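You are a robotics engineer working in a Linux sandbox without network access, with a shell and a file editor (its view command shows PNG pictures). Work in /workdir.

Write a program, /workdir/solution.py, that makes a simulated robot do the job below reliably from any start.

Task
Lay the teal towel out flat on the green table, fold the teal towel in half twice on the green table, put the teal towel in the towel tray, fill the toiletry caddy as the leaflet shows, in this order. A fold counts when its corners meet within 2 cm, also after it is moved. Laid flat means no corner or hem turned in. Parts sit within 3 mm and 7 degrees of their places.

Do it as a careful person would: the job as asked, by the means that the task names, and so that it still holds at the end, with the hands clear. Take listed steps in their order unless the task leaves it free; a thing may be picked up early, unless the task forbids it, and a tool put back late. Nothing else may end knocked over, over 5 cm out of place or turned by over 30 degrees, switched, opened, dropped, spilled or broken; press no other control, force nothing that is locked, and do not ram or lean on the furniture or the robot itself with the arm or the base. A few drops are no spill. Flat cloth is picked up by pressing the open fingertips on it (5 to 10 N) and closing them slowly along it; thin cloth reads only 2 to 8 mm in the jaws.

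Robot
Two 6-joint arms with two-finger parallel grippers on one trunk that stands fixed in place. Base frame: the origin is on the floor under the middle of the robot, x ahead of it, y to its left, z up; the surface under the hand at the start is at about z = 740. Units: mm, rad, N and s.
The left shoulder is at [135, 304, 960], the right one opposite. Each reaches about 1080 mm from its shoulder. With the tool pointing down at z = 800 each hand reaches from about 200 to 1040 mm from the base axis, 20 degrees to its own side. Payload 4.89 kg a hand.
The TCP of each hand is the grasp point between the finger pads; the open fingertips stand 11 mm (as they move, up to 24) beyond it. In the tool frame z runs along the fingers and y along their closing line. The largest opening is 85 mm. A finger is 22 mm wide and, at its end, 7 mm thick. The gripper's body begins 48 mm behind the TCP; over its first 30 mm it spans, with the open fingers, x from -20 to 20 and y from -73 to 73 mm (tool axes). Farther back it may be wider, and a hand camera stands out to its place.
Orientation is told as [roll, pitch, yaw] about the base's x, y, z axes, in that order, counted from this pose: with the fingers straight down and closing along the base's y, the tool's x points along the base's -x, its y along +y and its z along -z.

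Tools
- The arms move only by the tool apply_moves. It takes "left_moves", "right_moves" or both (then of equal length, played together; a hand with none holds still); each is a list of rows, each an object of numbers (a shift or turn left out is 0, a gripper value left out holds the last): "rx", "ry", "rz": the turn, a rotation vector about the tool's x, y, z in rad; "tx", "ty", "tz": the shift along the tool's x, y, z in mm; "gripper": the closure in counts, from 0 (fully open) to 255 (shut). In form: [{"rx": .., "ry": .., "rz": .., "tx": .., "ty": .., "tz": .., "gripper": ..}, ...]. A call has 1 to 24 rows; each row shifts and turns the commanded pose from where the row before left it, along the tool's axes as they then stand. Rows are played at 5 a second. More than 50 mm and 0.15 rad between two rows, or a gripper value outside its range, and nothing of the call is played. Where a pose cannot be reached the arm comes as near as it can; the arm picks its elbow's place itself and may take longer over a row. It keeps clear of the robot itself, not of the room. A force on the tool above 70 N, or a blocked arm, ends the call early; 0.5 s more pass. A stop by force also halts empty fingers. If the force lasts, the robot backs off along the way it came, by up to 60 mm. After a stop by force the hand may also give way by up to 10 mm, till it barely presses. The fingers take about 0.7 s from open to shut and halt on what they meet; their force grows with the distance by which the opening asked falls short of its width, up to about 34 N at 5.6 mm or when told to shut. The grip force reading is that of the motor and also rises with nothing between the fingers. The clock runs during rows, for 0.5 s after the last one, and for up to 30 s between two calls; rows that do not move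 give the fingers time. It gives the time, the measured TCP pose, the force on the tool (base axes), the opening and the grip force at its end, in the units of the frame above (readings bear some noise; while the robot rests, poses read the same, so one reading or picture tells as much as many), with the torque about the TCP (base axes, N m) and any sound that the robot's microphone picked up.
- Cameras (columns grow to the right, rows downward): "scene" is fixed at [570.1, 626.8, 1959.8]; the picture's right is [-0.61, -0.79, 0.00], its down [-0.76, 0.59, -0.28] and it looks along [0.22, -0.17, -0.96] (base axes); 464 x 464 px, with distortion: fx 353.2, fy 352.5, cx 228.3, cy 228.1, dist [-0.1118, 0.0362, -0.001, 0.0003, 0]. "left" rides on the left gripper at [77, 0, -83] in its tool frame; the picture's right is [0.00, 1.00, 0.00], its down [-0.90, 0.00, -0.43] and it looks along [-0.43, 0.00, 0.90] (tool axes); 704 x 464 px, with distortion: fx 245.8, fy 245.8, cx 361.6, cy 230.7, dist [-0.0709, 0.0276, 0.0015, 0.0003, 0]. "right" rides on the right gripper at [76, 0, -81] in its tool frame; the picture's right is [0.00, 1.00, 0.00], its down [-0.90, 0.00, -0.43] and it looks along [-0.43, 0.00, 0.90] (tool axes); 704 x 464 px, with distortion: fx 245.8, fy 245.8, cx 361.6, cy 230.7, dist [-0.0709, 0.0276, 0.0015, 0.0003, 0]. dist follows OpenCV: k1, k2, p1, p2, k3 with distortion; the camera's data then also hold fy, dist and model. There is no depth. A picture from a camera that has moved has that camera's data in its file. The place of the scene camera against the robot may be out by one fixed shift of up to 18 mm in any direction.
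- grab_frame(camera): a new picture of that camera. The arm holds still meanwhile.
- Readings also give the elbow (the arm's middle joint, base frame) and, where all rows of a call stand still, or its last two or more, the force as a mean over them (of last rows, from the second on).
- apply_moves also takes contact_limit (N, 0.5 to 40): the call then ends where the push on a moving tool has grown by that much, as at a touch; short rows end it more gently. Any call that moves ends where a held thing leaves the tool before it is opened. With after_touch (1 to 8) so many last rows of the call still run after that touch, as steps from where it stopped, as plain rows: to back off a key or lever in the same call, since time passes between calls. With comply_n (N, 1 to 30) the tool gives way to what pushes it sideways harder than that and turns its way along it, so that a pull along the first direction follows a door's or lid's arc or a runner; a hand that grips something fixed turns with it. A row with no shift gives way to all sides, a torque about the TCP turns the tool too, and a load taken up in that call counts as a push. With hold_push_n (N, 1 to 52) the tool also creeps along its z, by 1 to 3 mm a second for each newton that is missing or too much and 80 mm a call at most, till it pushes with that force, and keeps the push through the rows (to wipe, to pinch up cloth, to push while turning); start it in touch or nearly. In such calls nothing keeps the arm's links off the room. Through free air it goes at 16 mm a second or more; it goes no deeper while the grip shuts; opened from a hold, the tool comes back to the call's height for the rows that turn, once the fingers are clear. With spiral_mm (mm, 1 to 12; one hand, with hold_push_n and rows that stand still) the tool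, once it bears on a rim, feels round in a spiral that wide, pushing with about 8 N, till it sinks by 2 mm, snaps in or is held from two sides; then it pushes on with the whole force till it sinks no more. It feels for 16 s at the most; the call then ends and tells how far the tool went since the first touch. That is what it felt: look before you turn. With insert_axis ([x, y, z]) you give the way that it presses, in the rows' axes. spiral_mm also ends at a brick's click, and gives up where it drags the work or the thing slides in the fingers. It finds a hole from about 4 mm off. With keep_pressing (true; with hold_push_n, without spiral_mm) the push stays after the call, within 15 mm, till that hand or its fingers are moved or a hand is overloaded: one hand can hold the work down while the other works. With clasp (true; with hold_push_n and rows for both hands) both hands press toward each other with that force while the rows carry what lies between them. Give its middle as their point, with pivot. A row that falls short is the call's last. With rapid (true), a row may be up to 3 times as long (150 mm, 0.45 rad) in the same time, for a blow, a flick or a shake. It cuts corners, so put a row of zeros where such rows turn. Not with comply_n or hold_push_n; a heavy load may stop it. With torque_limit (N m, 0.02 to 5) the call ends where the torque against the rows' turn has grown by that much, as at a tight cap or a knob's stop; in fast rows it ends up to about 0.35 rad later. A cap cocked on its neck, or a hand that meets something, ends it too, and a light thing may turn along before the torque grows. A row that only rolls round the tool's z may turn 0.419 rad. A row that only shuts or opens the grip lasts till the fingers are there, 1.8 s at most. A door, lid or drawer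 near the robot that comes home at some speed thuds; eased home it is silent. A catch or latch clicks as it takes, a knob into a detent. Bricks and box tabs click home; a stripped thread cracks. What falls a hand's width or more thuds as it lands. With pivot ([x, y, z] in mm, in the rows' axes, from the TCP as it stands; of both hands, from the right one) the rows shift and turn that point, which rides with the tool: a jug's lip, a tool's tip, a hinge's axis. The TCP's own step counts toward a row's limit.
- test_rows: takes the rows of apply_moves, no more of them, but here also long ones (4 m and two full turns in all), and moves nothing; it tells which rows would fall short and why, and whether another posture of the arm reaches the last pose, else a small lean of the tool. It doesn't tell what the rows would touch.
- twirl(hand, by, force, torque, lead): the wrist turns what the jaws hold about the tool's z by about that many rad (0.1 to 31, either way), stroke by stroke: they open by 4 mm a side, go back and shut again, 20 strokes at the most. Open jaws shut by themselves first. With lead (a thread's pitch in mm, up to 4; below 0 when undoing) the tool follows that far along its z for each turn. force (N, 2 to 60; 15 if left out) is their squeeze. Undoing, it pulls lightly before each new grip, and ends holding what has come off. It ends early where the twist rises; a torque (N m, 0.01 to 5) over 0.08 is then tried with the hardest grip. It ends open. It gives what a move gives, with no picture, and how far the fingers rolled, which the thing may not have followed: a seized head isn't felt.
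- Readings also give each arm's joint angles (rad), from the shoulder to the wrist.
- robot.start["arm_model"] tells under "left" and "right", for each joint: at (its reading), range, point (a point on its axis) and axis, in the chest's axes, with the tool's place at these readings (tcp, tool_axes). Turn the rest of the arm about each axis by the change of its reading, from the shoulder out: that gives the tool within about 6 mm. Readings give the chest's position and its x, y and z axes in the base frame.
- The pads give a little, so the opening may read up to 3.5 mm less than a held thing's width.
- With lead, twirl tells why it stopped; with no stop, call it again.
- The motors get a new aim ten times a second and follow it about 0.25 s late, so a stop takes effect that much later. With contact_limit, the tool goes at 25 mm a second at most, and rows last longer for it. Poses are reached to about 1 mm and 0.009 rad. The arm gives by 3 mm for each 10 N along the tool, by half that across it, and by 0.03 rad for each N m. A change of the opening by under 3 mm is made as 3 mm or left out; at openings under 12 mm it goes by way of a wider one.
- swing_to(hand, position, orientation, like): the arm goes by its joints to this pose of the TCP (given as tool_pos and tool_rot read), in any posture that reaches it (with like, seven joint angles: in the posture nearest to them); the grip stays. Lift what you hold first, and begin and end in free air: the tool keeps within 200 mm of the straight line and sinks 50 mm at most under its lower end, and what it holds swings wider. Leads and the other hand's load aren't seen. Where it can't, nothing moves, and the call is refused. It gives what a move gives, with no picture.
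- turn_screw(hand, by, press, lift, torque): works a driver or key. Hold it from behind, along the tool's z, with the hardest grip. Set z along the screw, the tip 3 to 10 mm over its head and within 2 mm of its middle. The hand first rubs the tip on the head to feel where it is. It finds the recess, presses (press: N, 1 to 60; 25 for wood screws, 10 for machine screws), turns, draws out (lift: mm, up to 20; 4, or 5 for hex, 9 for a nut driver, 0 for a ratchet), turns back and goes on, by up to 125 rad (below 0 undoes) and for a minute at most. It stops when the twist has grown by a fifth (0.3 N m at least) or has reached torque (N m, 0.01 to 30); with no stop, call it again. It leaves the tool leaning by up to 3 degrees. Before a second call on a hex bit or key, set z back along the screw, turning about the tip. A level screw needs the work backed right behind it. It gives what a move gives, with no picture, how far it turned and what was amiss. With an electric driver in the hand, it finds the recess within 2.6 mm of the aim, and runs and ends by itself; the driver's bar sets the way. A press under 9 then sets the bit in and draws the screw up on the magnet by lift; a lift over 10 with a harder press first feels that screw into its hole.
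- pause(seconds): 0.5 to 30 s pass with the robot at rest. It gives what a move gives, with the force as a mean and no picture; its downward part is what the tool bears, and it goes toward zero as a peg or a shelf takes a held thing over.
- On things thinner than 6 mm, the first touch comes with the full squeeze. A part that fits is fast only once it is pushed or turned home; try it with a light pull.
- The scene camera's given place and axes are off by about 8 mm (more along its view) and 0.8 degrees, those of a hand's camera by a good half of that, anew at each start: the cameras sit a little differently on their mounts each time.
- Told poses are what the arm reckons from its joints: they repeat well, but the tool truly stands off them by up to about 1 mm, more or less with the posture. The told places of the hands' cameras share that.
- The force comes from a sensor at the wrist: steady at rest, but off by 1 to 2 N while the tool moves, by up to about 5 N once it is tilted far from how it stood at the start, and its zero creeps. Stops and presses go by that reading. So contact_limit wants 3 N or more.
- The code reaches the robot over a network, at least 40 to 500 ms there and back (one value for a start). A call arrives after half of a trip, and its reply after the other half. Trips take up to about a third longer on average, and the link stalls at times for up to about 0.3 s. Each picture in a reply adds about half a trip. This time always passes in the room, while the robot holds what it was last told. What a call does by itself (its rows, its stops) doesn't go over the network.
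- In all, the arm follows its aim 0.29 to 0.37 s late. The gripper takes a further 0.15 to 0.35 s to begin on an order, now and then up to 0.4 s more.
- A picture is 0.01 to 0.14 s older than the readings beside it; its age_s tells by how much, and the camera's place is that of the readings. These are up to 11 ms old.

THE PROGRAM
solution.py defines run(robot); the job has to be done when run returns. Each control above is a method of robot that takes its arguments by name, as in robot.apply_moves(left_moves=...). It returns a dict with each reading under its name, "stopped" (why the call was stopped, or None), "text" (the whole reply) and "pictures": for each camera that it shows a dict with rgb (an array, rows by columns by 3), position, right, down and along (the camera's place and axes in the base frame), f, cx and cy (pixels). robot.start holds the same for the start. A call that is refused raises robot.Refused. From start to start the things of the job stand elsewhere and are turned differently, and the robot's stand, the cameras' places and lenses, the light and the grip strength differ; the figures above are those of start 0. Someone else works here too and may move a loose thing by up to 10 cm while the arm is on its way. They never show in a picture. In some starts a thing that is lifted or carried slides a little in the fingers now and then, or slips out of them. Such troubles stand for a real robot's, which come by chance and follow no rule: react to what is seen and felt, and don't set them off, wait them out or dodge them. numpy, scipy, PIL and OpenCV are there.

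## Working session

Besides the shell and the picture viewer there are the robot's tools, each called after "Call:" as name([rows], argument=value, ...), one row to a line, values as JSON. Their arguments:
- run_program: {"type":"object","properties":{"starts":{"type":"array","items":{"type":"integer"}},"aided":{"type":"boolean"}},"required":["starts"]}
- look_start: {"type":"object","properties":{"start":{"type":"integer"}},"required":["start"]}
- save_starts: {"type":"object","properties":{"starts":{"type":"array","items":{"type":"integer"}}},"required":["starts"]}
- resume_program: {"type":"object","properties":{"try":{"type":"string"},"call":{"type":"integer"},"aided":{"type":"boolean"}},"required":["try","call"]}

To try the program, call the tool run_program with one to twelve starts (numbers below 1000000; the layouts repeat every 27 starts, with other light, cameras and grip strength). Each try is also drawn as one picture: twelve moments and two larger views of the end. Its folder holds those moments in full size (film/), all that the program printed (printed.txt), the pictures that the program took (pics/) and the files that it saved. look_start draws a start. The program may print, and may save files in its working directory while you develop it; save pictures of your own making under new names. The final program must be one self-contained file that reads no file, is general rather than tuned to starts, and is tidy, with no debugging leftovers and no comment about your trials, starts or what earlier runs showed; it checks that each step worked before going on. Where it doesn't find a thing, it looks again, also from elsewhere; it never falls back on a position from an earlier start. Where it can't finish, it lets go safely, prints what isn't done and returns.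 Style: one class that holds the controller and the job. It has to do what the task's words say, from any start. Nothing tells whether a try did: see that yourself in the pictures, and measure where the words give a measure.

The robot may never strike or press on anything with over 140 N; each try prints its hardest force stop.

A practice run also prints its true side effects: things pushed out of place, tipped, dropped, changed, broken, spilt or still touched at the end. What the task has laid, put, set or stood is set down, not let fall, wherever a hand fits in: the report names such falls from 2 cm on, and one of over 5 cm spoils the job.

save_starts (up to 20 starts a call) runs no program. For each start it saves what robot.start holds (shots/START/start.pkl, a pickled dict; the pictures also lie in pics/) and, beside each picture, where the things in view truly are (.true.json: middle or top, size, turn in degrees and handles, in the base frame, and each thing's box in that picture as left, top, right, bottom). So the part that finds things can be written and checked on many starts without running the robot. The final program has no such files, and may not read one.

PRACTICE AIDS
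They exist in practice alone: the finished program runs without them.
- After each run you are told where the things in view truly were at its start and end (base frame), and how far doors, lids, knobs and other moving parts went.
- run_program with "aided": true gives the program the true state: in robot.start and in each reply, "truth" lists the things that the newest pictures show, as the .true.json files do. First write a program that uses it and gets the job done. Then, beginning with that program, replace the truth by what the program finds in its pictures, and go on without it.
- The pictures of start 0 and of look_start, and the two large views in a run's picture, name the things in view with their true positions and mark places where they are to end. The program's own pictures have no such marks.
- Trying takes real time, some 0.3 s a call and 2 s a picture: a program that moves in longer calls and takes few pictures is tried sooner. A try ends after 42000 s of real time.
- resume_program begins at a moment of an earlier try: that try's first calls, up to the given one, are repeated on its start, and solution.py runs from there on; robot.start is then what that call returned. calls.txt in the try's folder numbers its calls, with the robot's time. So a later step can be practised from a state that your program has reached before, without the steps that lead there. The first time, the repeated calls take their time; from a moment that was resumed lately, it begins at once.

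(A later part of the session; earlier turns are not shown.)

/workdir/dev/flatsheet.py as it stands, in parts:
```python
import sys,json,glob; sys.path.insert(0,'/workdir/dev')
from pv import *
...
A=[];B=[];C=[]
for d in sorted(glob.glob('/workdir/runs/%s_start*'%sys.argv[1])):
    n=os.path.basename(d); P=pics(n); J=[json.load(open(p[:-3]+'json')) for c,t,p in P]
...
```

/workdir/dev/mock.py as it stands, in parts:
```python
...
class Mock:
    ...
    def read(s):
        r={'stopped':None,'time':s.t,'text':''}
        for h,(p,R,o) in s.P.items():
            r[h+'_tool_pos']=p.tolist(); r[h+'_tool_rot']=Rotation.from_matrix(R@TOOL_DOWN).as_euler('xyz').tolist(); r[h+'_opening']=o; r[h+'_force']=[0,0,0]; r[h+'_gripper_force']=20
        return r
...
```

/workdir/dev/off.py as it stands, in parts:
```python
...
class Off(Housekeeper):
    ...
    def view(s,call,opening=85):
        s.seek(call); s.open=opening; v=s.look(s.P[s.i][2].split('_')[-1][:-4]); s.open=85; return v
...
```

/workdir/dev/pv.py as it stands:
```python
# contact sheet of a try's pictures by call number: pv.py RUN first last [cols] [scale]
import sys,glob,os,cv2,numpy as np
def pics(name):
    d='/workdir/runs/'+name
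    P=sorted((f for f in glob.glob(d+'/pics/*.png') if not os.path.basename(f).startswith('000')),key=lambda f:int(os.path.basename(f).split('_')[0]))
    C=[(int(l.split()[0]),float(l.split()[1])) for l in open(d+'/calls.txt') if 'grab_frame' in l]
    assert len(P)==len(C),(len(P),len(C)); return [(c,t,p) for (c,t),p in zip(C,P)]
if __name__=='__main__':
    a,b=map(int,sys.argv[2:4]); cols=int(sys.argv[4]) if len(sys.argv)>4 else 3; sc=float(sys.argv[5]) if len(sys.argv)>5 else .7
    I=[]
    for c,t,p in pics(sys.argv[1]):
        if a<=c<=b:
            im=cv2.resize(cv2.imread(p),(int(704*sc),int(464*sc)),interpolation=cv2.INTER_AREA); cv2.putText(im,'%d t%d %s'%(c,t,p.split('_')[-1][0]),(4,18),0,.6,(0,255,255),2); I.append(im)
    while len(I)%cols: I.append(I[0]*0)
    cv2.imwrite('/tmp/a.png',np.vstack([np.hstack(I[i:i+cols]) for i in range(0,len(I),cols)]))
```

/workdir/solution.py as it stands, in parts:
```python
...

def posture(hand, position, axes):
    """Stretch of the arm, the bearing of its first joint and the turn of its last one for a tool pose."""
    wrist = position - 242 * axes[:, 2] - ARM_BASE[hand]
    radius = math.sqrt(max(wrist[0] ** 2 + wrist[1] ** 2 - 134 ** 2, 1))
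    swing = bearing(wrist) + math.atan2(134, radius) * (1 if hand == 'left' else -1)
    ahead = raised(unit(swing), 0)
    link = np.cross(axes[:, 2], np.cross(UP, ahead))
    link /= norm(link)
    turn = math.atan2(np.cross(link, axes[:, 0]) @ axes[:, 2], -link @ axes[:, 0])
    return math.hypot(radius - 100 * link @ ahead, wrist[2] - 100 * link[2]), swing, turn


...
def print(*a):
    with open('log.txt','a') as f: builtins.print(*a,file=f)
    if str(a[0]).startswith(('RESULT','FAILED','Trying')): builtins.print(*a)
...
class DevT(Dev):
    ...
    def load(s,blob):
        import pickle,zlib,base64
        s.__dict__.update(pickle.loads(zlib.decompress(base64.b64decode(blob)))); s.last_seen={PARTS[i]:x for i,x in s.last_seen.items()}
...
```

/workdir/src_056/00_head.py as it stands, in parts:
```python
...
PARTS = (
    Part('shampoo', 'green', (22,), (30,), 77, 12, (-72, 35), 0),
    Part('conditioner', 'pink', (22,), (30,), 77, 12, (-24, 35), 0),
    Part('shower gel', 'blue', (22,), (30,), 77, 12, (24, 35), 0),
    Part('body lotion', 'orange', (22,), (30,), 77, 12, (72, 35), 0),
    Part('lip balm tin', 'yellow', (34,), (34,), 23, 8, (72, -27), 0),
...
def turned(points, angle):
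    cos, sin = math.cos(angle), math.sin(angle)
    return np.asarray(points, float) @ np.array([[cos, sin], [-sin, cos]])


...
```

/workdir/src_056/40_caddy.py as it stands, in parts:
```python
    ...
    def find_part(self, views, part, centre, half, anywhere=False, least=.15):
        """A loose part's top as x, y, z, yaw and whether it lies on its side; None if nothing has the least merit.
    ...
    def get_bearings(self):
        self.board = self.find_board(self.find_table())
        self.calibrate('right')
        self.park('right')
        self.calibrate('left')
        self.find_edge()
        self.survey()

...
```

Call:
resume_program(try="056_start313", call=203, aided=true)

```text
start 313: the program ran to its end; ended at 543 s after 41 calls; force stops 0; side effects: none; picture: runs/057_start313/film.png
truly, at the start (base frame, mm): teal towel middle [887.0, 242.0, 764.0], its own corners [[1000.0, 244.0, 743.0], [863.0, 189.0, 742.0], [845.0, 120.0, 749.0], [907.0, 394.0, 746.0]], 26% lying open; green table top [1029.0, 103.0, 740.0], turned -135.0 degrees; towel tray inside top [1111.0, 481.0, 746.0], turned -115.0 degrees; toiletry caddy middle [679.0, -137.0, 759.0], turned -140.0 degrees; shampoo bottle middle [655.0, 110.0, 787.0], turned 79.0 degrees; conditioner bottle middle [623.0, -23.0, 787.0], turned -148.0 degrees; shower gel bottle middle [789.0, -23.0, 787.0], turned -44.0 degrees; body lotion bottle middle [518.0, -4.0, 787.0], turned -161.0 degrees; soap dish middle [600.0, 59.0, 759.0], turned 53.0 degrees; lavender soap middle [606.0, 170.0, 758.0], turned -135.0 degrees; cotton bud pot middle [729.0, 11.0, 774.0], turned 41.0 degrees; pot lid middle [535.0, 110.0, 757.0], turned -161.0 degrees; lip balm tin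 middle [494.0, 59.0, 760.0], turned -135.0 degrees; toiletries board middle [651.0, 14.0, 744.0], turned -135.0 degrees
truly, at the end (base frame, mm): teal towel middle [1092.0, 473.0, 757.0], its own corners [[973.0, 461.0, 769.0], [969.0, 449.0, 763.0], [971.0, 451.0, 755.0], [973.0, 461.0, 750.0]], 27% lying open; green table top [1029.0, 103.0, 740.0], turned -135.0 degrees; towel tray inside top [1111.0, 481.0, 746.0], turned -115.0 degrees; toiletry caddy middle [679.0, -137.0, 759.0], turned -140.0 degrees; shampoo bottle middle [655.0, 110.0, 787.0], turned 79.0 degrees; conditioner bottle middle [623.0, -23.0, 787.0], turned -148.0 degrees; shower gel bottle middle [789.0, -23.0, 787.0], turned -44.0 degrees; body lotion bottle middle [518.0, -4.0, 787.0], turned -161.0 degrees; soap dish middle [600.0, 59.0, 759.0], turned 53.0 degrees; lavender soap middle [606.0, 170.0, 758.0], turned -135.0 degrees; cotton bud pot middle [729.0, 11.0, 774.0], turned 41.0 degrees; pot lid middle [535.0, 110.0, 757.0], turned -161.0 degrees; lip balm tin middle [494.0, 59.0, 760.0], turned -135.0 degrees; towel tray middle [1111.0, 481.0, 754.0], turned -115.0 degrees; toiletries board middle [651.0, 14.0, 744.0], turned -135.0 degrees
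RESULT start 2D 12.4 3D 20.0 z [25. 17. 10.  5.] top 34.0
RESULT   pressed tip 13.5 2D 13.6 3D 21.1 z [24. 17.  9.  3.] top 33.0
RESULT after d45 f5 2D 13.2 3D 19.1 z [24. 17. 10.  5.] top 33.0
RESULT   pressed tip 11.0 2D 12.4 3D 13.2 z [10.  9.  3.  1.] top 33.0
RESULT after d22 f5 2D 13.3 3D 19.1 z [23. 17. 10.  4.] top 33.0
RESULT   pressed tip 10.0 2D 14.6 3D 20.2 z [25. 18. 10.  5.] top 33.0
RESULT after d75 f8 2D 13.9 3D 19.1 z [23. 17. 10.  4.] top 33.0
RESULT   pressed tip 10.6 2D 14.8 3D 20.4 z [23. 16.  8.  3.] top 33.0
RESULT after d45 f15 2D 13.9 3D 19.1 z [23. 17. 10.  4.] top 33.0
RESULT   pressed tip 8.9 2D 13.0 3D 14.3 z [8. 7. 3. 1.] top 33.0
RESULT after d22 f15 2D 12.6 3D 19.0 z [23. 17.  9.  4.] top 33.0
```

Call:
resume_program(try="056_start317", call=223, aided=true)

```text
start 317: the program ran to its end; ended at 611 s after 41 calls; force stops 0; side effects: none; picture: runs/058_start317/film.png
truly, at the start (base frame, mm): teal towel middle [887.0, 243.0, 764.0], its own corners [[1000.0, 244.0, 743.0], [863.0, 190.0, 742.0], [845.0, 120.0, 750.0], [903.0, 384.0, 761.0]], 26% lying open; green table top [1029.0, 103.0, 740.0], turned -135.0 degrees; towel tray inside top [1095.0, 436.0, 746.0], turned -113.0 degrees; toiletry caddy middle [721.0, -70.0, 759.0], turned -137.0 degrees; shampoo bottle middle [703.0, 64.0, 787.0], turned -137.0 degrees; conditioner bottle middle [588.0, -44.0, 787.0], turned -137.0 degrees; shower gel bottle middle [416.0, 26.0, 755.0], turned 132.0 degrees; body lotion bottle middle [523.0, -12.0, 787.0], turned -132.0 degrees; soap dish middle [655.0, 115.0, 759.0], turned -137.0 degrees; lavender soap middle [669.0, 18.0, 758.0], turned -62.0 degrees; cotton bud pot middle [598.0, 61.0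, 774.0], turned -137.0 degrees; pot lid middle [550.0, 112.0, 757.0], turned -137.0 degrees; lip balm tin middle [518.0, 63.0, 760.0], turned -165.0 degrees; toiletries board middle [647.0, 9.0, 744.0], turned -137.0 degrees
truly, at the end (base frame, mm): teal towel middle [1078.0, 438.0, 757.0], its own corners [[961.0, 414.0, 770.0], [956.0, 402.0, 760.0], [962.0, 403.0, 755.0], [960.0, 412.0, 749.0]], 27% lying open; green table top [1029.0, 103.0, 740.0], turned -135.0 degrees; toiletry caddy middle [721.0, -70.0, 759.0], turned -137.0 degrees; shampoo bottle middle [703.0, 64.0, 787.0], turned -137.0 degrees; conditioner bottle middle [588.0, -44.0, 787.0], turned -137.0 degrees; shower gel bottle middle [416.0, 26.0, 755.0], turned 132.0 degrees; body lotion bottle middle [523.0, -12.0, 787.0], turned -132.0 degrees; soap dish middle [655.0, 115.0, 759.0], turned -137.0 degrees; lavender soap middle [669.0, 18.0, 758.0], turned -62.0 degrees; cotton bud pot middle [598.0, 61.0, 774.0], turned -137.0 degrees; pot lid middle [550.0, 112.0, 757.0], turned -137.0 degrees; lip balm tin middle [518.0, 63.0, 760.0], turned -165.0 degrees; towel tray middle [1096.0, 440.0, 754.0], turned -114.0 degrees; toiletries board middle [647.0, 9.0, 744.0], turned -137.0 degrees
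RESULT start 2D 13.6 3D 22.2 z [25. 14.  9.  3.] top 33.0
RESULT   pressed tip 14.3 2D 13.6 3D 21.2 z [24. 18. 10.  3.] top 33.0
RESULT after d45 f5 2D 13.6 3D 21.2 z [24. 14.  9.  3.] top 33.0
RESULT   pressed tip 12.7 2D 13.6 3D 14.0 z [11.  9.  4.  2.] top 33.0
RESULT after d22 f5 2D 13.6 3D 21.2 z [24. 14.  9.  3.] top 33.0
RESULT   pressed tip 11.3 2D 13.9 3D 22.4 z [27. 16. 10.  5.] top 33.0
RESULT after d75 f8 2D 13.9 3D 21.2 z [24. 14.  9.  3.] top 33.0
RESULT   pressed tip 11.2 2D 14.3 3D 20.6 z [23. 18. 10.  3.] top 33.0
RESULT after d45 f15 2D 13.9 3D 21.2 z [24. 14.  9.  3.] top 33.0
RESULT   pressed tip 10.2 2D 13.9 3D 14.0 z [9. 8. 3. 1.] top 33.0
RESULT after d22 f15 2D 13.0 3D 21.1 z [24. 14.  9.  3.] top 33.0
```

Call:
resume_program(try="056_start309", call=219, aided=true)

```text
start 309: the program ran to its end; ended at 571 s after 41 calls; force stops 0; side effects: none; picture: runs/059_start309/film.png
truly, at the start (base frame, mm): teal towel middle [851.0, 278.0, 764.0], its own corners [[964.0, 280.0, 743.0], [827.0, 225.0, 742.0], [810.0, 155.0, 749.0], [872.0, 429.0, 746.0]], 26% lying open; green table top [993.0, 138.0, 740.0], turned -135.0 degrees; towel tray inside top [1104.0, 468.0, 746.0], turned -163.0 degrees; toiletry caddy middle [726.0, 9.0, 759.0], turned 48.0 degrees; shampoo bottle middle [670.0, 107.0, 787.0], turned -135.0 degrees; conditioner bottle middle [578.0, -52.0, 787.0], turned -100.0 degrees; shower gel bottle middle [614.0, 51.0, 787.0], turned -135.0 degrees; body lotion bottle middle [507.0, 21.0, 787.0], turned 30.0 degrees; soap dish middle [620.0, 156.0, 759.0], turned -135.0 degrees; lavender soap middle [571.0, 206.0, 758.0], turned -135.0 degrees; cotton bud pot middle [564.0, 101.0, 774.0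], turned -135.0 degrees; pot lid middle [515.0, 150.0, 757.0], turned -135.0 degrees; lip balm tin middle [463.0, 105.0, 760.0], turned 67.0 degrees; toiletries board middle [615.0, 50.0, 744.0], turned -135.0 degrees
truly, at the end (base frame, mm): teal towel middle [1090.0, 485.0, 757.0], its own corners [[998.0, 559.0, 770.0], [982.0, 553.0, 761.0], [984.0, 549.0, 755.0], [993.0, 552.0, 749.0]], 27% lying open; green table top [993.0, 138.0, 740.0], turned -135.0 degrees; towel tray inside top [1104.0, 468.0, 746.0], turned -163.0 degrees; toiletry caddy middle [726.0, 9.0, 759.0], turned 48.0 degrees; shampoo bottle middle [670.0, 107.0, 787.0], turned -135.0 degrees; conditioner bottle middle [578.0, -52.0, 787.0], turned -100.0 degrees; shower gel bottle middle [614.0, 51.0, 787.0], turned -135.0 degrees; body lotion bottle middle [507.0, 21.0, 787.0], turned 30.0 degrees; soap dish middle [620.0, 156.0, 759.0], turned -135.0 degrees; lavender soap middle [571.0, 206.0, 758.0], turned -135.0 degrees; cotton bud pot middle [564.0, 101.0, 774.0], turned -135.0 degrees; pot lid middle [515.0, 150.0, 757.0], turned -135.0 degrees; lip balm tin middle [463.0, 105.0, 760.0], turned 67.0 degrees; towel tray middle [1104.0, 468.0, 754.0], turned -163.0 degrees
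RESULT start 2D 16.6 3D 22.5 z [24. 16. 10.  3.] top 33.0
RESULT   pressed tip 14.0 2D 17.7 3D 24.6 z [26. 17. 11.  3.] top 33.0
RESULT after d45 f5 2D 16.6 3D 22.5 z [24. 16. 10.  3.] top 33.0
RESULT   pressed tip 11.9 2D 15.6 3D 17.1 z [11. 10.  4.  1.] top 33.0
RESULT after d22 f5 2D 16.2 3D 22.5 z [24. 15.  9.  3.] top 33.0
RESULT   pressed tip 13.6 2D 16.2 3D 21.3 z [23. 15.  9.  3.] top 32.0
RESULT after d75 f8 2D 16.2 3D 21.6 z [23. 15.  9.  3.] top 33.0
RESULT   pressed tip 10.9 2D 20.1 3D 27.0 z [27. 16.  9.  2.] top 32.0
RESULT after d45 f15 2D 16.8 3D 21.7 z [23. 15.  9.  3.] top 33.0
RESULT   pressed tip 9.2 2D 15.8 3D 16.6 z [8. 9. 3. 1.] top 33.0
RESULT after d22 f15 2D 17.2 3D 22.8 z [24. 15.  9.  3.] top 33.0
```

```bash
cd /workdir; cp solution_056.py solution.py; cat > dev/takes.py <<'E'
# the close looks before each take and over the caddy with a load
import sys,json; sys.path.insert(0,'/workdir/dev')
from pv import *
def takes(n):
    P=pics(n); z=np.array([json.load(open(p[:-3]+'json'))['position'][2] for c,t,p in P]); side=np.flatnonzero(z<800)[-1]
    return [P[i] for i in range(side+10,len(P)) if z[i]<962]
if len(sys.argv[1])==3:
    for d in sorted(glob.glob('/workdir/runs/%s_start*'%sys.argv[1])): print(d[-3:],len(takes(os.path.basename(d))),end='; ')
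else:
    I=[]
    for c,t,p in takes(sys.argv[1]):
        im=cv2.imread(p)[130:400,230:490].copy(); cv2.putText(im,'%d'%c,(4,18),0,.6,(0,255,255),2); I.append(im)
    while len(I)%7: I.append(I[0]*0)
    cv2.imwrite(sys.argv[2],np.vstack([np.hstack(I[i:i+7]) for i in range(0,len(I),7)]))
E
python3 dev/takes.py 056; python3 dev/takes.py 056_start312 /tmp/a.png; python3 dev/takes.py 056_start316 /tmp/b.png
```

```text
309 19; 310 18; 311 18; 312 19; 313 18; 314 16; 315 18; 316 23; 317 18; 318 14; 319 16; 320 19; 
```

View /tmp/a.png

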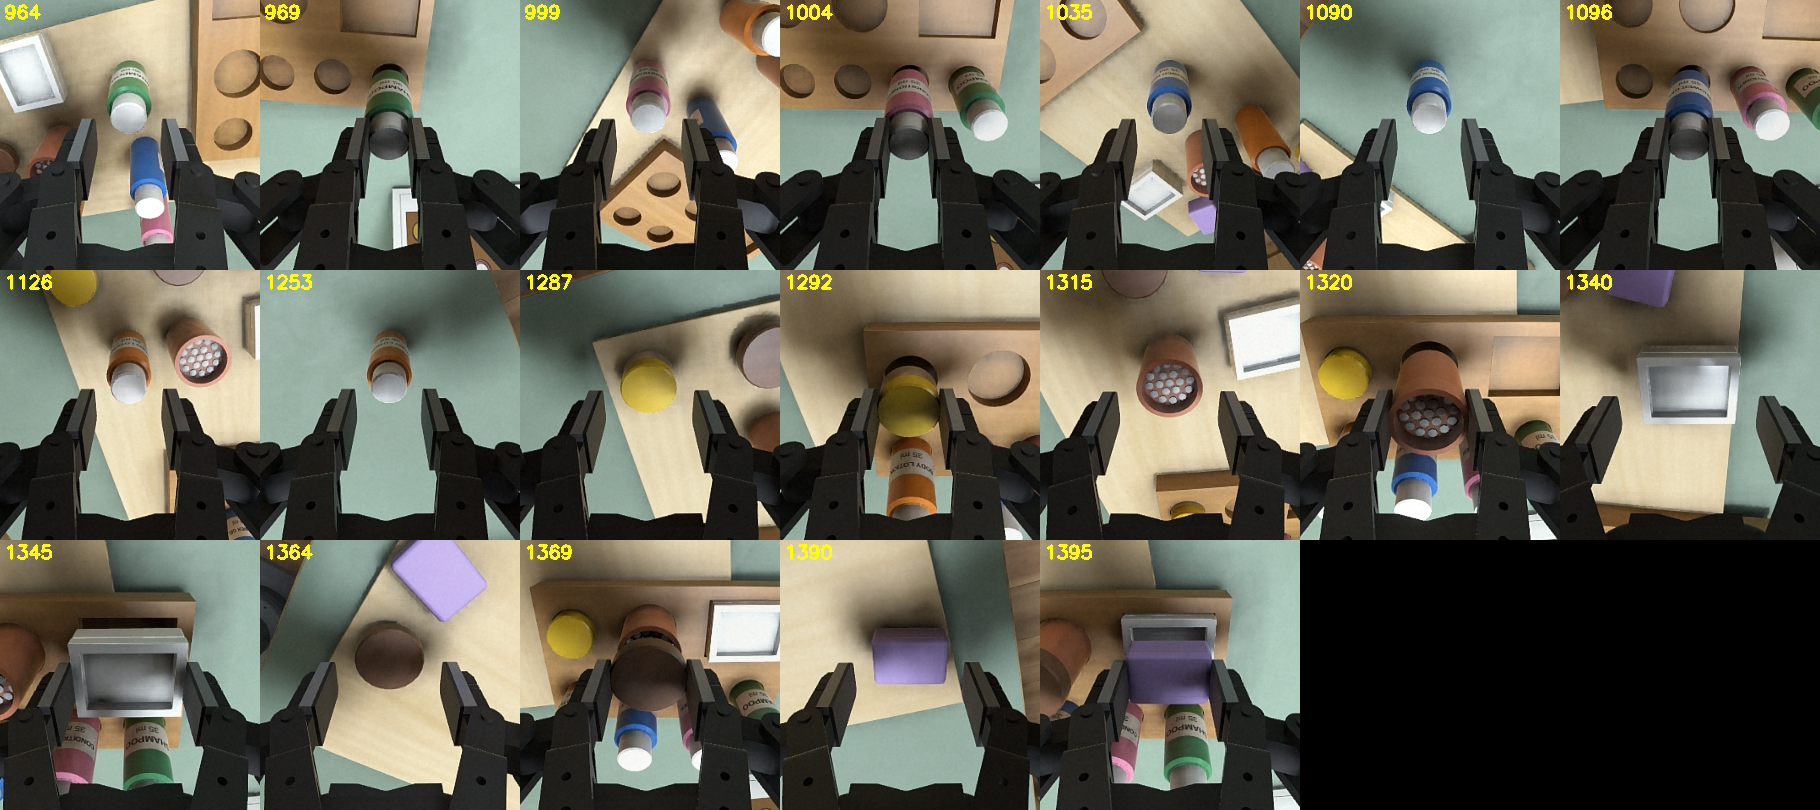

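View /tmp/b.png

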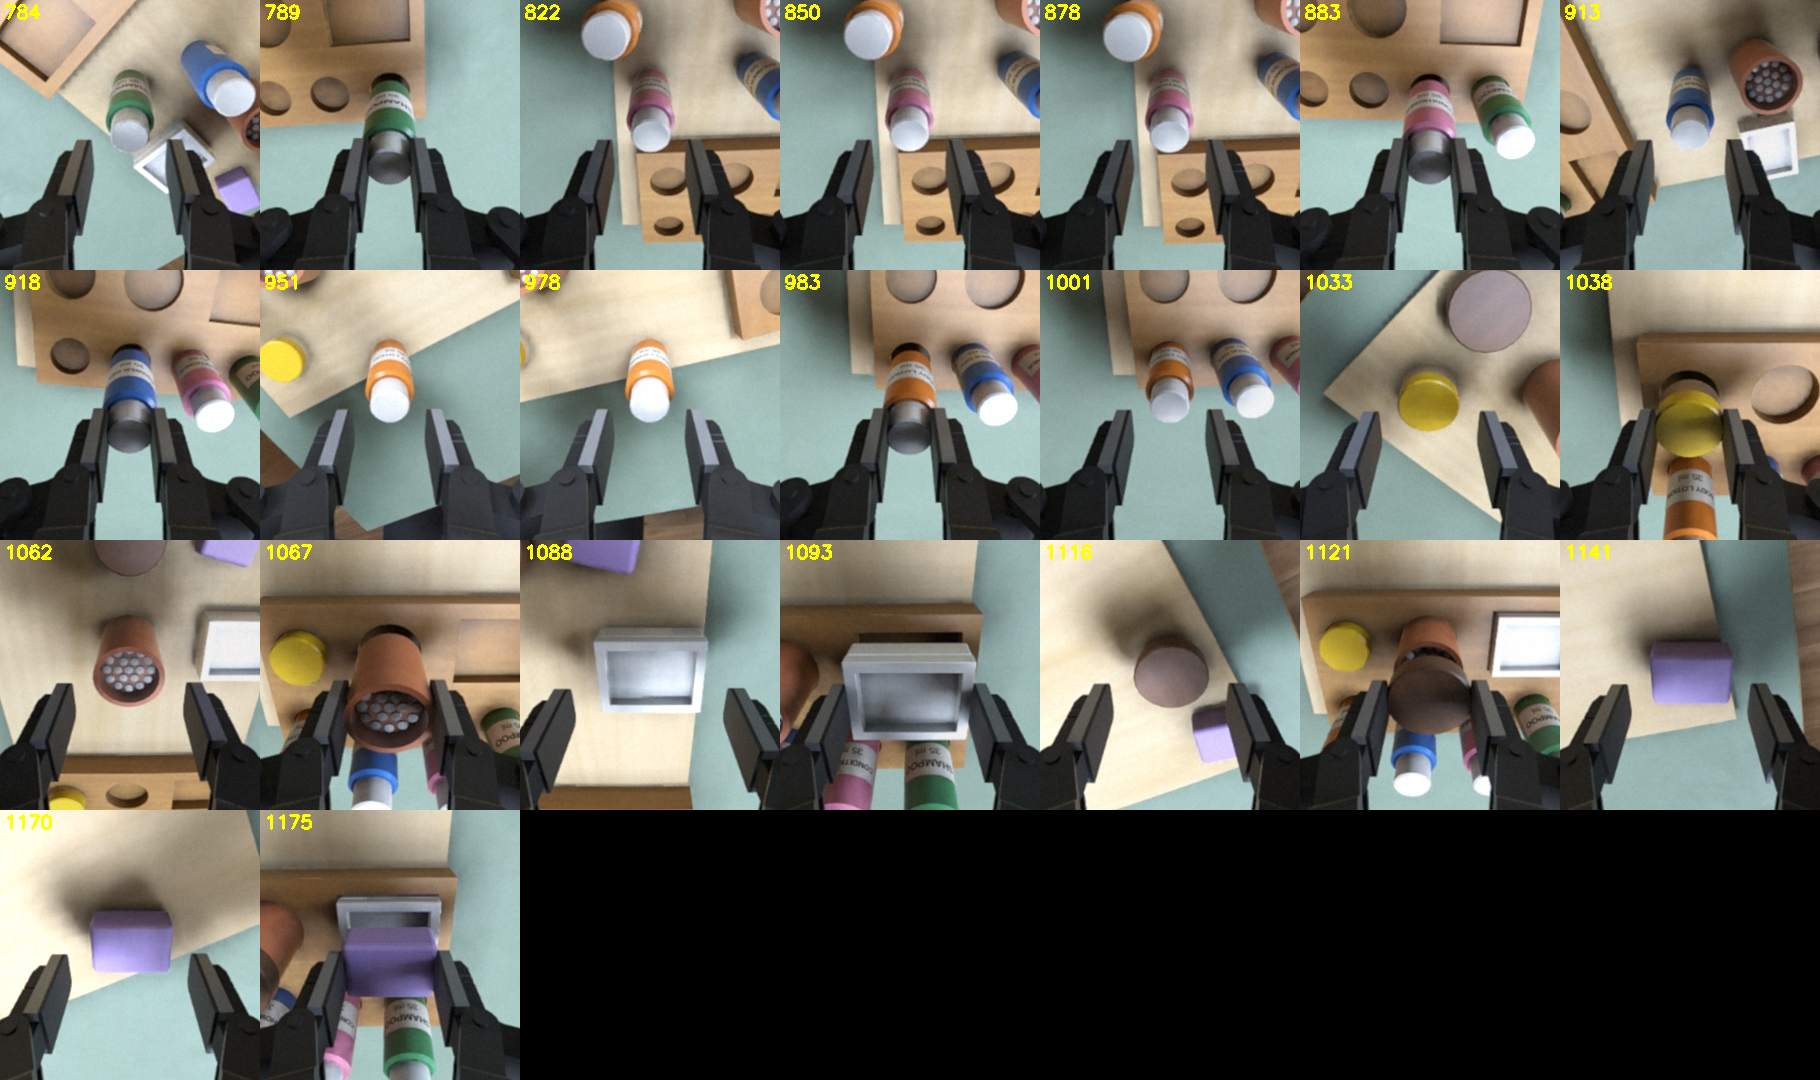

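```bash
cd /workdir; python3 dev/pv.py 056_start312 1126 1253 7 .4; sed -n '1126,1135p' runs/056_start312/calls.txt | tr '\n' ';'; echo; sed -n '822,832p;850,860p' runs/056_start316/calls.txt | tr '\n' ';'
```

```text
1126 2714.8 s grab_frame;1127 2717.3 s apply_moves;1128 2718.7 s apply_moves;1129 2721.1 s apply_moves;1130 2723.5 s apply_moves;1131 2724.9 s apply_moves;1132 2726.3 s apply_moves;1133 2729.1 s apply_moves;1134 2729.2 s grab_frame;1135 2735.1 s apply_moves;
822 2118.3 s grab_frame;823 2121.0 s apply_moves;824 2122.7 s apply_moves;825 2124.6 s apply_moves;826 2126.3 s apply_moves;827 2127.8 s apply_moves;828 2130.6 s apply_moves;829 2130.9 s grab_frame;830 2137.0 s apply_moves;831 2137.2 s grab_frame;832 2142.7 s apply_moves;850 2181.4 s grab_frame;851 2184.2 s apply_moves;852 2186.4 s apply_moves;853 2188.1 s apply_moves;854 2189.4 s apply_moves;855 2191.0 s apply_moves;856 2193.7 s apply_moves;857 2194.0 s grab_frame;858 2200.1 s apply_moves;859 2200.3 s grab_frame;860 2201.8 s apply_moves;
```

View /tmp/a.png

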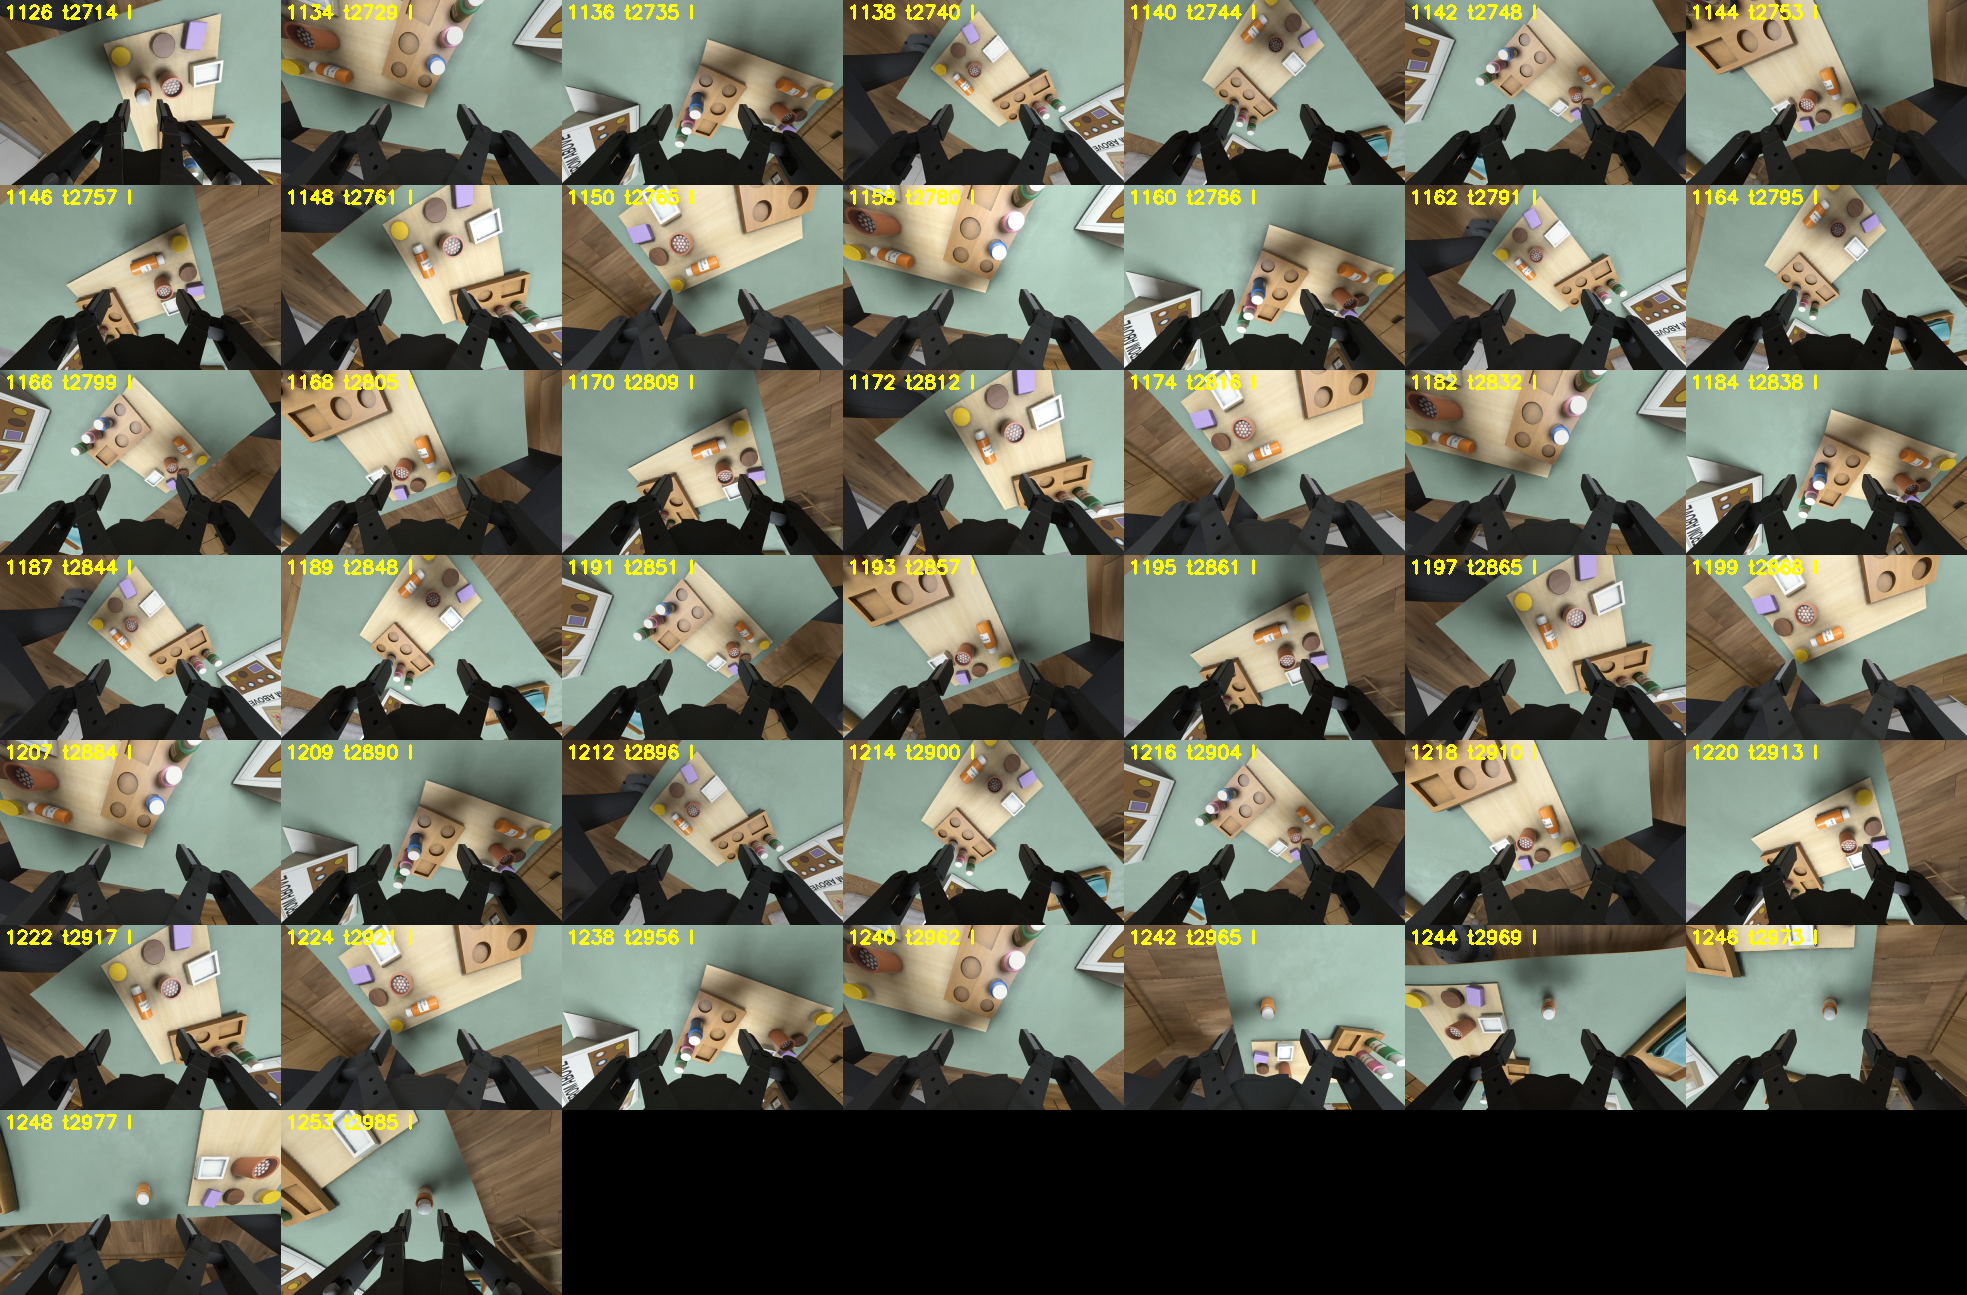

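```bash
cd /workdir; cat dev/r10.py; cat dev/r9.py; cat /tmp/ds.py; sed -n '60,$p' dev/tail2.py; cat dev/mock2.py
```

```text
class Dropper:
    def __init__(s,r): s.r=r; s.start=r.start; s.Refused=r.Refused; s.due=None; s.t=0
    def grab_frame(s,**k): return s.r.grab_frame(**k)
    def apply_moves(s,**k):
        rows=k.get('left_moves')
        if s.due is not None and rows and any('gripper' in r for r in rows): s.due=None
        if s.due is not None and rows and len(k)==1 and s.t+.2*len(rows)>s.due:
            i=max(0,int((s.due-s.t)/.2)); s.due=None; rows=[dict(r) for r in rows[:i+3]]; rows[i]['gripper']=round((85-s.width-4)*3)
            s.r.apply_moves(left_moves=rows); r=dict(s.r.apply_moves(left_moves=[{'gripper':round((85-s.width+5)*3)}])); r['stopped']='the held thing left the tool'; print('RESULT drop',s.name,'t%d'%s.t)
        else: r=s.r.apply_moves(**k)
        s.t=r['time']; return r
class X(DevT):
    dropped=set(); which=PARTS
    def take(s,part,*a):
        r=super().take(part,*a)
        if r and part not in s.dropped and part not in s.seated and part in s.which:
            s.dropped.add(part); d=s.robot.r; d.due=d.t+s.rng.uniform(1.3,8); d.width=part.top[0]; d.name=part.name
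        return r
    def report(s):
        super().report(); c=s.T('toiletry caddy'); a=math.radians(c['yaw'])
        print('RESULT off %.1f'%max(norm(turned(np.subtract(s.T(p.name)['centre'][:2],c['centre'][:2]),-a)-p.place) for p in PARTS),
              'yaw %.0f'%max(abs(wrap(s.T(p.name)['yaw']-c['yaw'],360)) for p in BOTTLES),'tilt',max(s.T(p.name)['tilt'] for p in PARTS))
_p=print
def print(*a):
    if str(a[0]).startswith(('RESULT drop','RESULT faced','RESULT nudge')): a=(' '+a[0],)+a[1:]
    _p(*a)
def run(robot):
    k=X(Spy(Dropper(robot))); k.robot.watch=False; k.rng=np.random.default_rng(int(robot.start['pictures']['scene']['rgb'].sum()))
    k.board = k.find_board(k.find_table()); k.calibrate('left'); k.find_edge(); k.see_towel(*WHOLE_LANE); k.park('right'); k.survey()
    for part in PARTS:
        why='attempts'
        try:
            for attempt in range(8):
                if part not in k.seated: k.put_in(part,attempt); n=attempt
        except (RuntimeError,ValueError) as e: why=str(e)
        if part not in k.seated:
            t=k.T(part.name); print('FAILED',part.name,why,'#%d'%k.robot.n,k.on_table(np.array(t['centre'])).round(),t['foot_top_z'],t['tilt'])
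        elif n>2: print('RESULT',part.name,'took',n+1)
    k.misplaced(); k.clear_away()
class X(DevT):
    def put_in(s,part,attempt):
        if attempt: print('RESULT retry',part.name,attempt,'#%d'%s.robot.n)
        return super().put_in(part,attempt)
    def bring(s,part,*a):
        r=super().bring(part,*a); s.say(' bring',r)
        if not r: print('RESULT bring failed',part.name,'#%d'%s.robot.n,str(s.reading['stopped'])[:40],s.opening('left'))
        return r
    def caddy_is_below(s,load):
        r=super().caddy_is_below(load); s.say('  below %.2f'%LASTFIT[0][1])
        if not r: print('RESULT not below #%d'%s.robot.n)
        return r
    def play(s,rows,**o):
        if 'spiral_mm' in o: print('RESULT spiral #%d'%s.robot.n,len(s.seated))
        return super().play(rows,**o)
    def report(s):
        super().report(); c=s.T('toiletry caddy'); a=math.radians(c['yaw'])
        print('RESULT off %.1f'%max(norm(turned(np.subtract(s.T(p.name)['centre'][:2],c['centre'][:2]),-a)-p.place) for p in PARTS),
              'yaw %.0f'%max(abs(wrap(s.T(p.name)['yaw']-c['yaw'],360)) for p in BOTTLES),'tilt',max(s.T(p.name)['tilt'] for p in PARTS))
_p=print
def print(*a):
    if str(a[0]).startswith(('RESULT faced','RESULT nudge')): a=(' '+a[0],)+a[1:]
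    _p(*a)
def run(robot):
    k=X(Spy(robot)); k.robot.watch=False
    k.board = k.find_board(k.find_table()); k.calibrate('left'); k.find_edge(); k.see_towel(*WHOLE_LANE)
    try: k.do_caddy()
    except RuntimeError as e: print('FAILED',e)
    k.clear_away()
# data set of caddy-only tries
exec(open('/workdir/dev/off.py').read())
import re
from vis import truth
NAMES=dict(zip([p.name for p in PARTS],['shampoo bottle','conditioner bottle','shower gel bottle','body lotion bottle','lip balm tin','cotton bud pot','soap dish','pot lid','lavender soap']))
BY={p.name:p for p in PARTS}
def caddy_try(name):
    k=Off(name); f='/workdir/runs/%s/off2.pkl'%name; keys=('mount','tints','table_z','origin','heading','board','caddy','reading')
    if os.path.exists(f): k.__dict__.update(pickle.load(open(f,'rb')))
    else:
        k.board=k.find_board(k.find_table()); k.calibrate('left'); k.find_edge(); k.see_towel(*WHOLE_LANE); [k.look() for _ in range(3)]
        pickle.dump({a:getattr(k,a) for a in keys},open(f,'wb'))
    return k
RUNS=[os.path.basename(d) for d in sorted(glob.glob('/workdir/runs/05[23]_*')) if '162' not in d]
    def gap(s,tag,pairs):
        Q=s.tw(tag)
        if Q is None: return
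        if pairs==1:
            m=min(([(0,1),(3,2)],[(0,3),(1,2)]),key=lambda m:sum(norm(Q[i,:2]-Q[j,:2]) for i,j in m))
            out=sorted((Q[i,0],(Q[i]-Q[j])[:2]*np.sign(Q[i,2]-Q[j,2])) for i,j in m)
            print('RESULT',tag,'top-bottom',[o[1].round() .tolist() for o in out])
        else:
            Q=Q[Q[:,2].argsort()]; print('RESULT',tag,'max %.0f'%max(norm(a[:2]-b[:2]) for a in Q for b in Q),' '.join(fmt(q-Q[0]) for q in Q[1:]))
    def drape(s,*a):
        h=super().drape(*a); s.say('  drape',{n:np.round(c.cell_contents,1).tolist() for n,c in zip(h.__code__.co_freevars,h.__closure__) if n in('lead','width','roll')}); return h
    def is_flat(s,shape):
        r=super().is_flat(shape)
        if r: print('RESULT flat t%d'%s.robot.time)
        return r
    forced=0; late=False; limit=1e9
    def is_folded(s,shape,folds,slack):
        r=super().is_folded(shape,folds,slack); s.gap('fold%d%s %s box%s t%d'%(folds,'T'*int(slack>15),r,fmt(np.sort(cv2.minAreaRect(shape.line.astype(np.float32))[1])),s.robot.time),folds)
        if folds==2 and slack>15 and s.collect and s.last!=s.nput:
            s.last=s.nput; s.rec=[]; C=s.rectangle(shape)[0].point
            for i,w in enumerate((-.3,.25,.8,1.35,1.9)): s.look_from(np.r_[C-90*unit(w),80],np.r_[C,15],i==0)
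            s.rise(190); s.dump('tray',C)
        if folds==2 and s.collect and slack<15: return super().is_folded(shape,folds,20)
        if folds==2 and s.forced and (slack>15)==s.late:
            s.forced-=1; r=False
        return r
    collect=False; last=0; nput=0; rec=[]
    def put_in_tray(s,*a):
        s.nput+=1; return super().put_in_tray(*a)
    def look_from(s,*a):
        v=super().look_from(*a)
        if 'rgb' in v: s.rec.append({k:v[k] for k in('position','axes','dist','cx','cy','f','fy')}|{'told':v['told'][0]})
        return v
    def dump(s,kind,C):
        import pickle
        pickle.dump(dict(kind=kind,C=C,Q=s.tw(kind),views=s.rec,tint=s.tints['left'][1]),open('peek_%d.bin'%s.robot.n,'wb'))
    def loose_corners(s,shape):
        s.rec=[]; r=super().loose_corners(shape); s.dump('table',s.rectangle(shape)[2].point); return r
    def corner_gap(s,shape):
        r=super().corner_gap(shape); Q=s.tw('gap'); Q=Q[Q[:,2].argsort(),:2]; t=max(norm(p-p[:,None]).max() for p in (Q,Q+LAYER_CREEP))
        print('RESULT gap seen %.1f true %.0f'%(r,t)); return t-3 if s.collect else r
    def tauten(s,*a):
        b=s.span(); r=super().tauten(*a); s.tw(' tauten %.0f -> %.0f'%(b,r)); return r
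    def nudge(s,part,pose):
        print('RESULT nudge',part.name); super().nudge(part,pose); s.say(' nudged by',s.last_seen[part][0]-pose)
    def face_label(s,part):
        n=s.robot.n; s.say('face',part.name); super().face_label(part)
        t,c=s.T(part.name),s.T('toiletry caddy')
        print(('RESULT ' if s.robot.n-n>12 else '')+'faced',part.name,s.robot.n-n,'yaw',wrap(t['yaw']-c['yaw'],360))
    def setup(k):
        k.get_bearings()
        t=k.T('green table'); k.say('table',k.on_table(np.array(t['top'])),'%.2f'%math.degrees(k.heading),'z %.1f'%k.table_z)
        k.say('parts',len(k.last_seen))
exec(open('/workdir/dev/mock.py').read().split('def rect')[0])
for i in map(int,sys.argv[1:]):
    T=truth(i); K=k=getattr(S,'X',DevT)(Spy(Mock())); k.robot.truth=T; k.heading=PI/4; k.origin=np.array(T['green table']['top'][:2])-421*unit(-PI/4)
    c=T['toiletry caddy']; k.caddy=np.r_[c['centre'][:2],769,math.radians(c['yaw'])]; k.board=k.on_table(np.array(T['toiletries board'].get('top',T['toiletries board'].get('centre'))))
    seen={p:(np.r_[T[n]['centre'][:2],T[n]['foot_top_z'][1],math.radians(T[n]['yaw'])],False) for p,n in zip(PARTS,NAMES.values())}
    k.look=lambda c='left',load=None:{'position':k.pose(c)[0]+k.pose(c)[1]@(77,0,-83),'tint':None}
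    S.share=lambda v,c,p:np.ones(p.shape[:2])
    S.fit_outline=lambda v,m,g,*a,**kw:(np.array(g,float),.65); S.LASTFIT[0]=(np.zeros(6),1)
    k.find_part=lambda v,p,*a:seen[p]; k.label_facing=lambda p,pose,v:k.caddy[3]-PI/2 if p in k.seated else pose[3]-PI/2
    k.holds=lambda w:True
    k.survey(1); k.survey(2); k.survey(3); k.circle(seen[PARTS[8]][0][:2],3,lean=.25)
    k.do_caddy(); print(i,'time',int(k.robot.time))
```

```bash
cd /workdir; cat dev/off.py; cat > /tmp/s1.py <<'E'
exec(open('/workdir/dev/off.py').read())
k=Off('056_start312'); k.get_bearings()
for a in (1144,1168,1193,1218):
    views=[k.view(c) for c in range(a,a+7,2)]
    b=k.find_part(views,PARTS[3],np.array([550,25]),50,True)[0]; p=k.find_part(views,PARTS[5],np.array([591,62]),50)[0]
    print(b,p,turned(p[:2]-b[:2],-b[3]))
E
python3 /tmp/s1.py; grep -h "lying" runs/05[2-5]*/log.txt | wc -l; for f in runs/05[2-5]*/log.txt; do grep "inspect.*lying" $f | awk '{print $4}' | uniq -c | awk -v f=$f '$1>1{print f,$0}'; done
```

```text
# offline: bearings of an unaided try from its pictures.  k=bearings('051_start110'); k.view(call)
import sys,glob,json,pickle,os
sys.path.insert(0,'/workdir/dev')
exec(''.join(open(f).read() for f in sorted(glob.glob('/workdir/src/[0-8]*.py'))))
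from pv import pics
np.set_printoptions(precision=1,suppress=True,linewidth=200)
class Off(Housekeeper):
    start={}
    def __init__(s,name):
        super().__init__(s); s.P=pics(name); s.i=0; s.open=85
    def move(s,*a,**k): return True
    def park(s,h): pass
    def rise(s,*a): pass
    def withdraw(s): pass
    def fits(s,*a): return True
    def meta(s,i):
        return {a:(np.array(b) if isinstance(b,list) else b) for a,b in json.load(open(s.P[i][2][:-3]+'json')).items()}
    def grab_frame(s,camera): return {'pictures':{camera:s.j}}
    def look(s,camera='left',load=None):
        f=s.P[s.i][2]; assert camera in f.split('/')[-1],(camera,f); j=s.j=s.meta(s.i); s.i+=1; j['rgb']=cv2.imread(f)[...,::-1].copy()
        R=Rotation.from_matrix(np.array([j['right'],j['down'],j['along']]).T@np.array([[0,1,0],[-.903,0,-.43],[-.43,0,.903]])).as_matrix()
        s.reading=dict(s.reading,**{camera+'_tool_rot':Rotation.from_matrix(R@TOOL_DOWN).as_euler('xyz'),camera+'_tool_pos':j['position']-R@(77,0,-83),camera+'_opening':s.open})
        return super().look(camera,load)
    def seek(s,call): s.i=next(i for i,p in enumerate(s.P) if p[0]>=call)
    def view(s,call,opening=85):
        s.seek(call); s.open=opening; v=s.look(s.P[s.i][2].split('_')[-1][:-4]); s.open=85; return v
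def bearings(name):
    k=Off(name); f='/workdir/runs/%s/off.pkl'%name; keys=('mount','tints','table_z','origin','heading','board','caddy','reading')
    if os.path.exists(f): k.__dict__.update(pickle.load(open(f,'rb'))); k.last_seen={PARTS[i]:x for i,x in k.last_seen.items()}
    else:
        k.get_bearings(); pickle.dump({a:getattr(k,a) for a in keys}|{'last_seen':{PARTS.index(p):x for p,x in k.last_seen.items()}},open(f,'wb'))
    return k
[552.6   4.1 762.5   2.2] [590.5  62.5 797.5  -0. ] [ 22.8 -65.7]
[552.8   4.  762.5   2.2] [590.5  62.4 797.5  -0. ] [ 22.9 -65.7]
[552.7   3.9 762.5   2.2] [590.3  61.7 797.5  -0. ] [ 22.6 -65.1]
[552.9   3.9 762.5   2.2] [591.1  61.6 797.5   0. ] [ 21.9 -65.6]
43
runs/052_start155/log.txt       2 shower
runs/053_start166/log.txt       2 shampoo
runs/053_start168/log.txt       2 shampoo
runs/053_start168/log.txt       7 body
runs/053_start172/log.txt       7 shampoo
runs/054_start185/log.txt       7 shampoo
runs/054_start189/log.txt       2 shampoo
runs/054_start196/log.txt       3 shampoo
```

```bash
cd /workdir; for f in 052_start155 053_start166 053_start168 053_start172 054_start189 054_start196; do echo $f; grep "inspect.*lying" runs/$f/log.txt | cut -c1-130 | head -5; grep -m1 " cal " runs/$f/log.txt; done
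```

```text
052_start155
#103 t197 inspect shower gel [421.9  30.8 754.    0.7] lying (array([  5.9,   4.8, -18. ]), 132.0, 90)
#125 t245 inspect shower gel [369.4 -17.7 754.    0.7] lying (array([  5.4,   5.3, -20. ]), 132.0, 90)
#15 t30 cal left [ 720.4  -70.1  768.  -137.1] [-0.  -1.   0.1  0.6 -0.1 -0. ] 0.97
053_start166
#72 t140 inspect shampoo [633.8 279.3 763.6   2.3] lying (array([  4.8,  -5.7, -21.4]), -137.0, 90)
#93 t184 inspect shampoo [633.4 279.8 763.6   2.3] lying (array([  4.4,  -5.2, -21.4]), -137.0, 90)
#15 t27 cal left [ 656.3  149.8  768.6 -134.8] [ 3.3 -1.2 -4.  -0.  -0.6  0.1] 0.94
053_start168
#84 t205 inspect shampoo [782.2 -32.3 783.3   3.1] lying (array([  8.2,  -0.3, -21.7]), -94.0, 90)
#105 t257 inspect shampoo [841.7 121.7 763.3   2.2] lying (array([ -5.3,   5.7, -12.7]), -143.0, 90)
#303 t764 inspect body lotion [ 677.8 -304.6  763.3    2.6] lying (array([-7.2,  2.4, -8.7]), 61.0, 90)
#324 t811 inspect body lotion [ 677.3 -305.2  763.3    2.6] lying (array([-7.7,  1.8, -8.7]), 61.0, 90)
#354 t877 inspect body lotion [ 678.1 -305.2  763.3    2.6] lying (array([-6.9,  1.8, -8.7]), 61.0, 90)
#15 t32 cal left [ 727.1  -61.5  768.3 -135. ] [ 2.2 -3.5  1.6  0.2 -0.3  0.6] 0.95
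053_start172
#69 t141 inspect shampoo [962.6 -73.1 764.    1.5] lying (array([-2.4,  5.9, -7. ]), -6.0, 90)
#115 t254 inspect shampoo [961.3 -72.6 764.    1.5] lying (array([-3.7,  6.4, -7. ]), -6.0, 90)
#161 t359 inspect shampoo [961.4 -72.5 764.    1.5] lying (array([-3.6,  6.5, -7. ]), -6.0, 90)
#199 t444 inspect shampoo [960.  -72.7 764.    1.5] lying (array([-5. ,  6.3, -7. ]), -6.0, 90)
#229 t512 inspect shampoo [962.6 -73.1 764.    1.5] lying (array([-2.4,  5.9, -7. ]), -6.0, 90)
#15 t30 cal left [ 729.8  -61.8  769.  -134.2] [ 1.6 -0.8  1.  -0.2  0.  -0.2] 0.94
054_start189
#65 t121 inspect shampoo [719.6 211.  784.    1.8] lying (array([  1.6,  -7. , -21. ]), -166.0, 90)
#86 t164 inspect shampoo [854.4 289.6 764.    2. ] lying (array([-3.6,  6.6, -6. ]), -155.0, 90)
#15 t27 cal left [ 655.7  149.7  769.  -135.2] [-0.5  1.2  1.3  0.3 -0.1  0. ] 0.95
054_start196
#61 t137 inspect shampoo [604.6 259.9 763.5   2.5] lying (array([  5.6,  -4.1, -15.5]), 50.0, 90)
#81 t183 inspect shampoo [604.1 260.  763.5   2.5] lying (array([  5.1,  -4. , -15.5]), 50.0, 90)
#101 t228 inspect shampoo [633.  274.5 763.5   2.8] lying (array([  7. ,  -1.5, -16.5]), 71.0, 90)
#15 t31 cal left [ 651.2  150.1  768.5 -133.1] [  1.5  -6.6 -14.3   0.5  -0.2  -0.3] 0.95
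```

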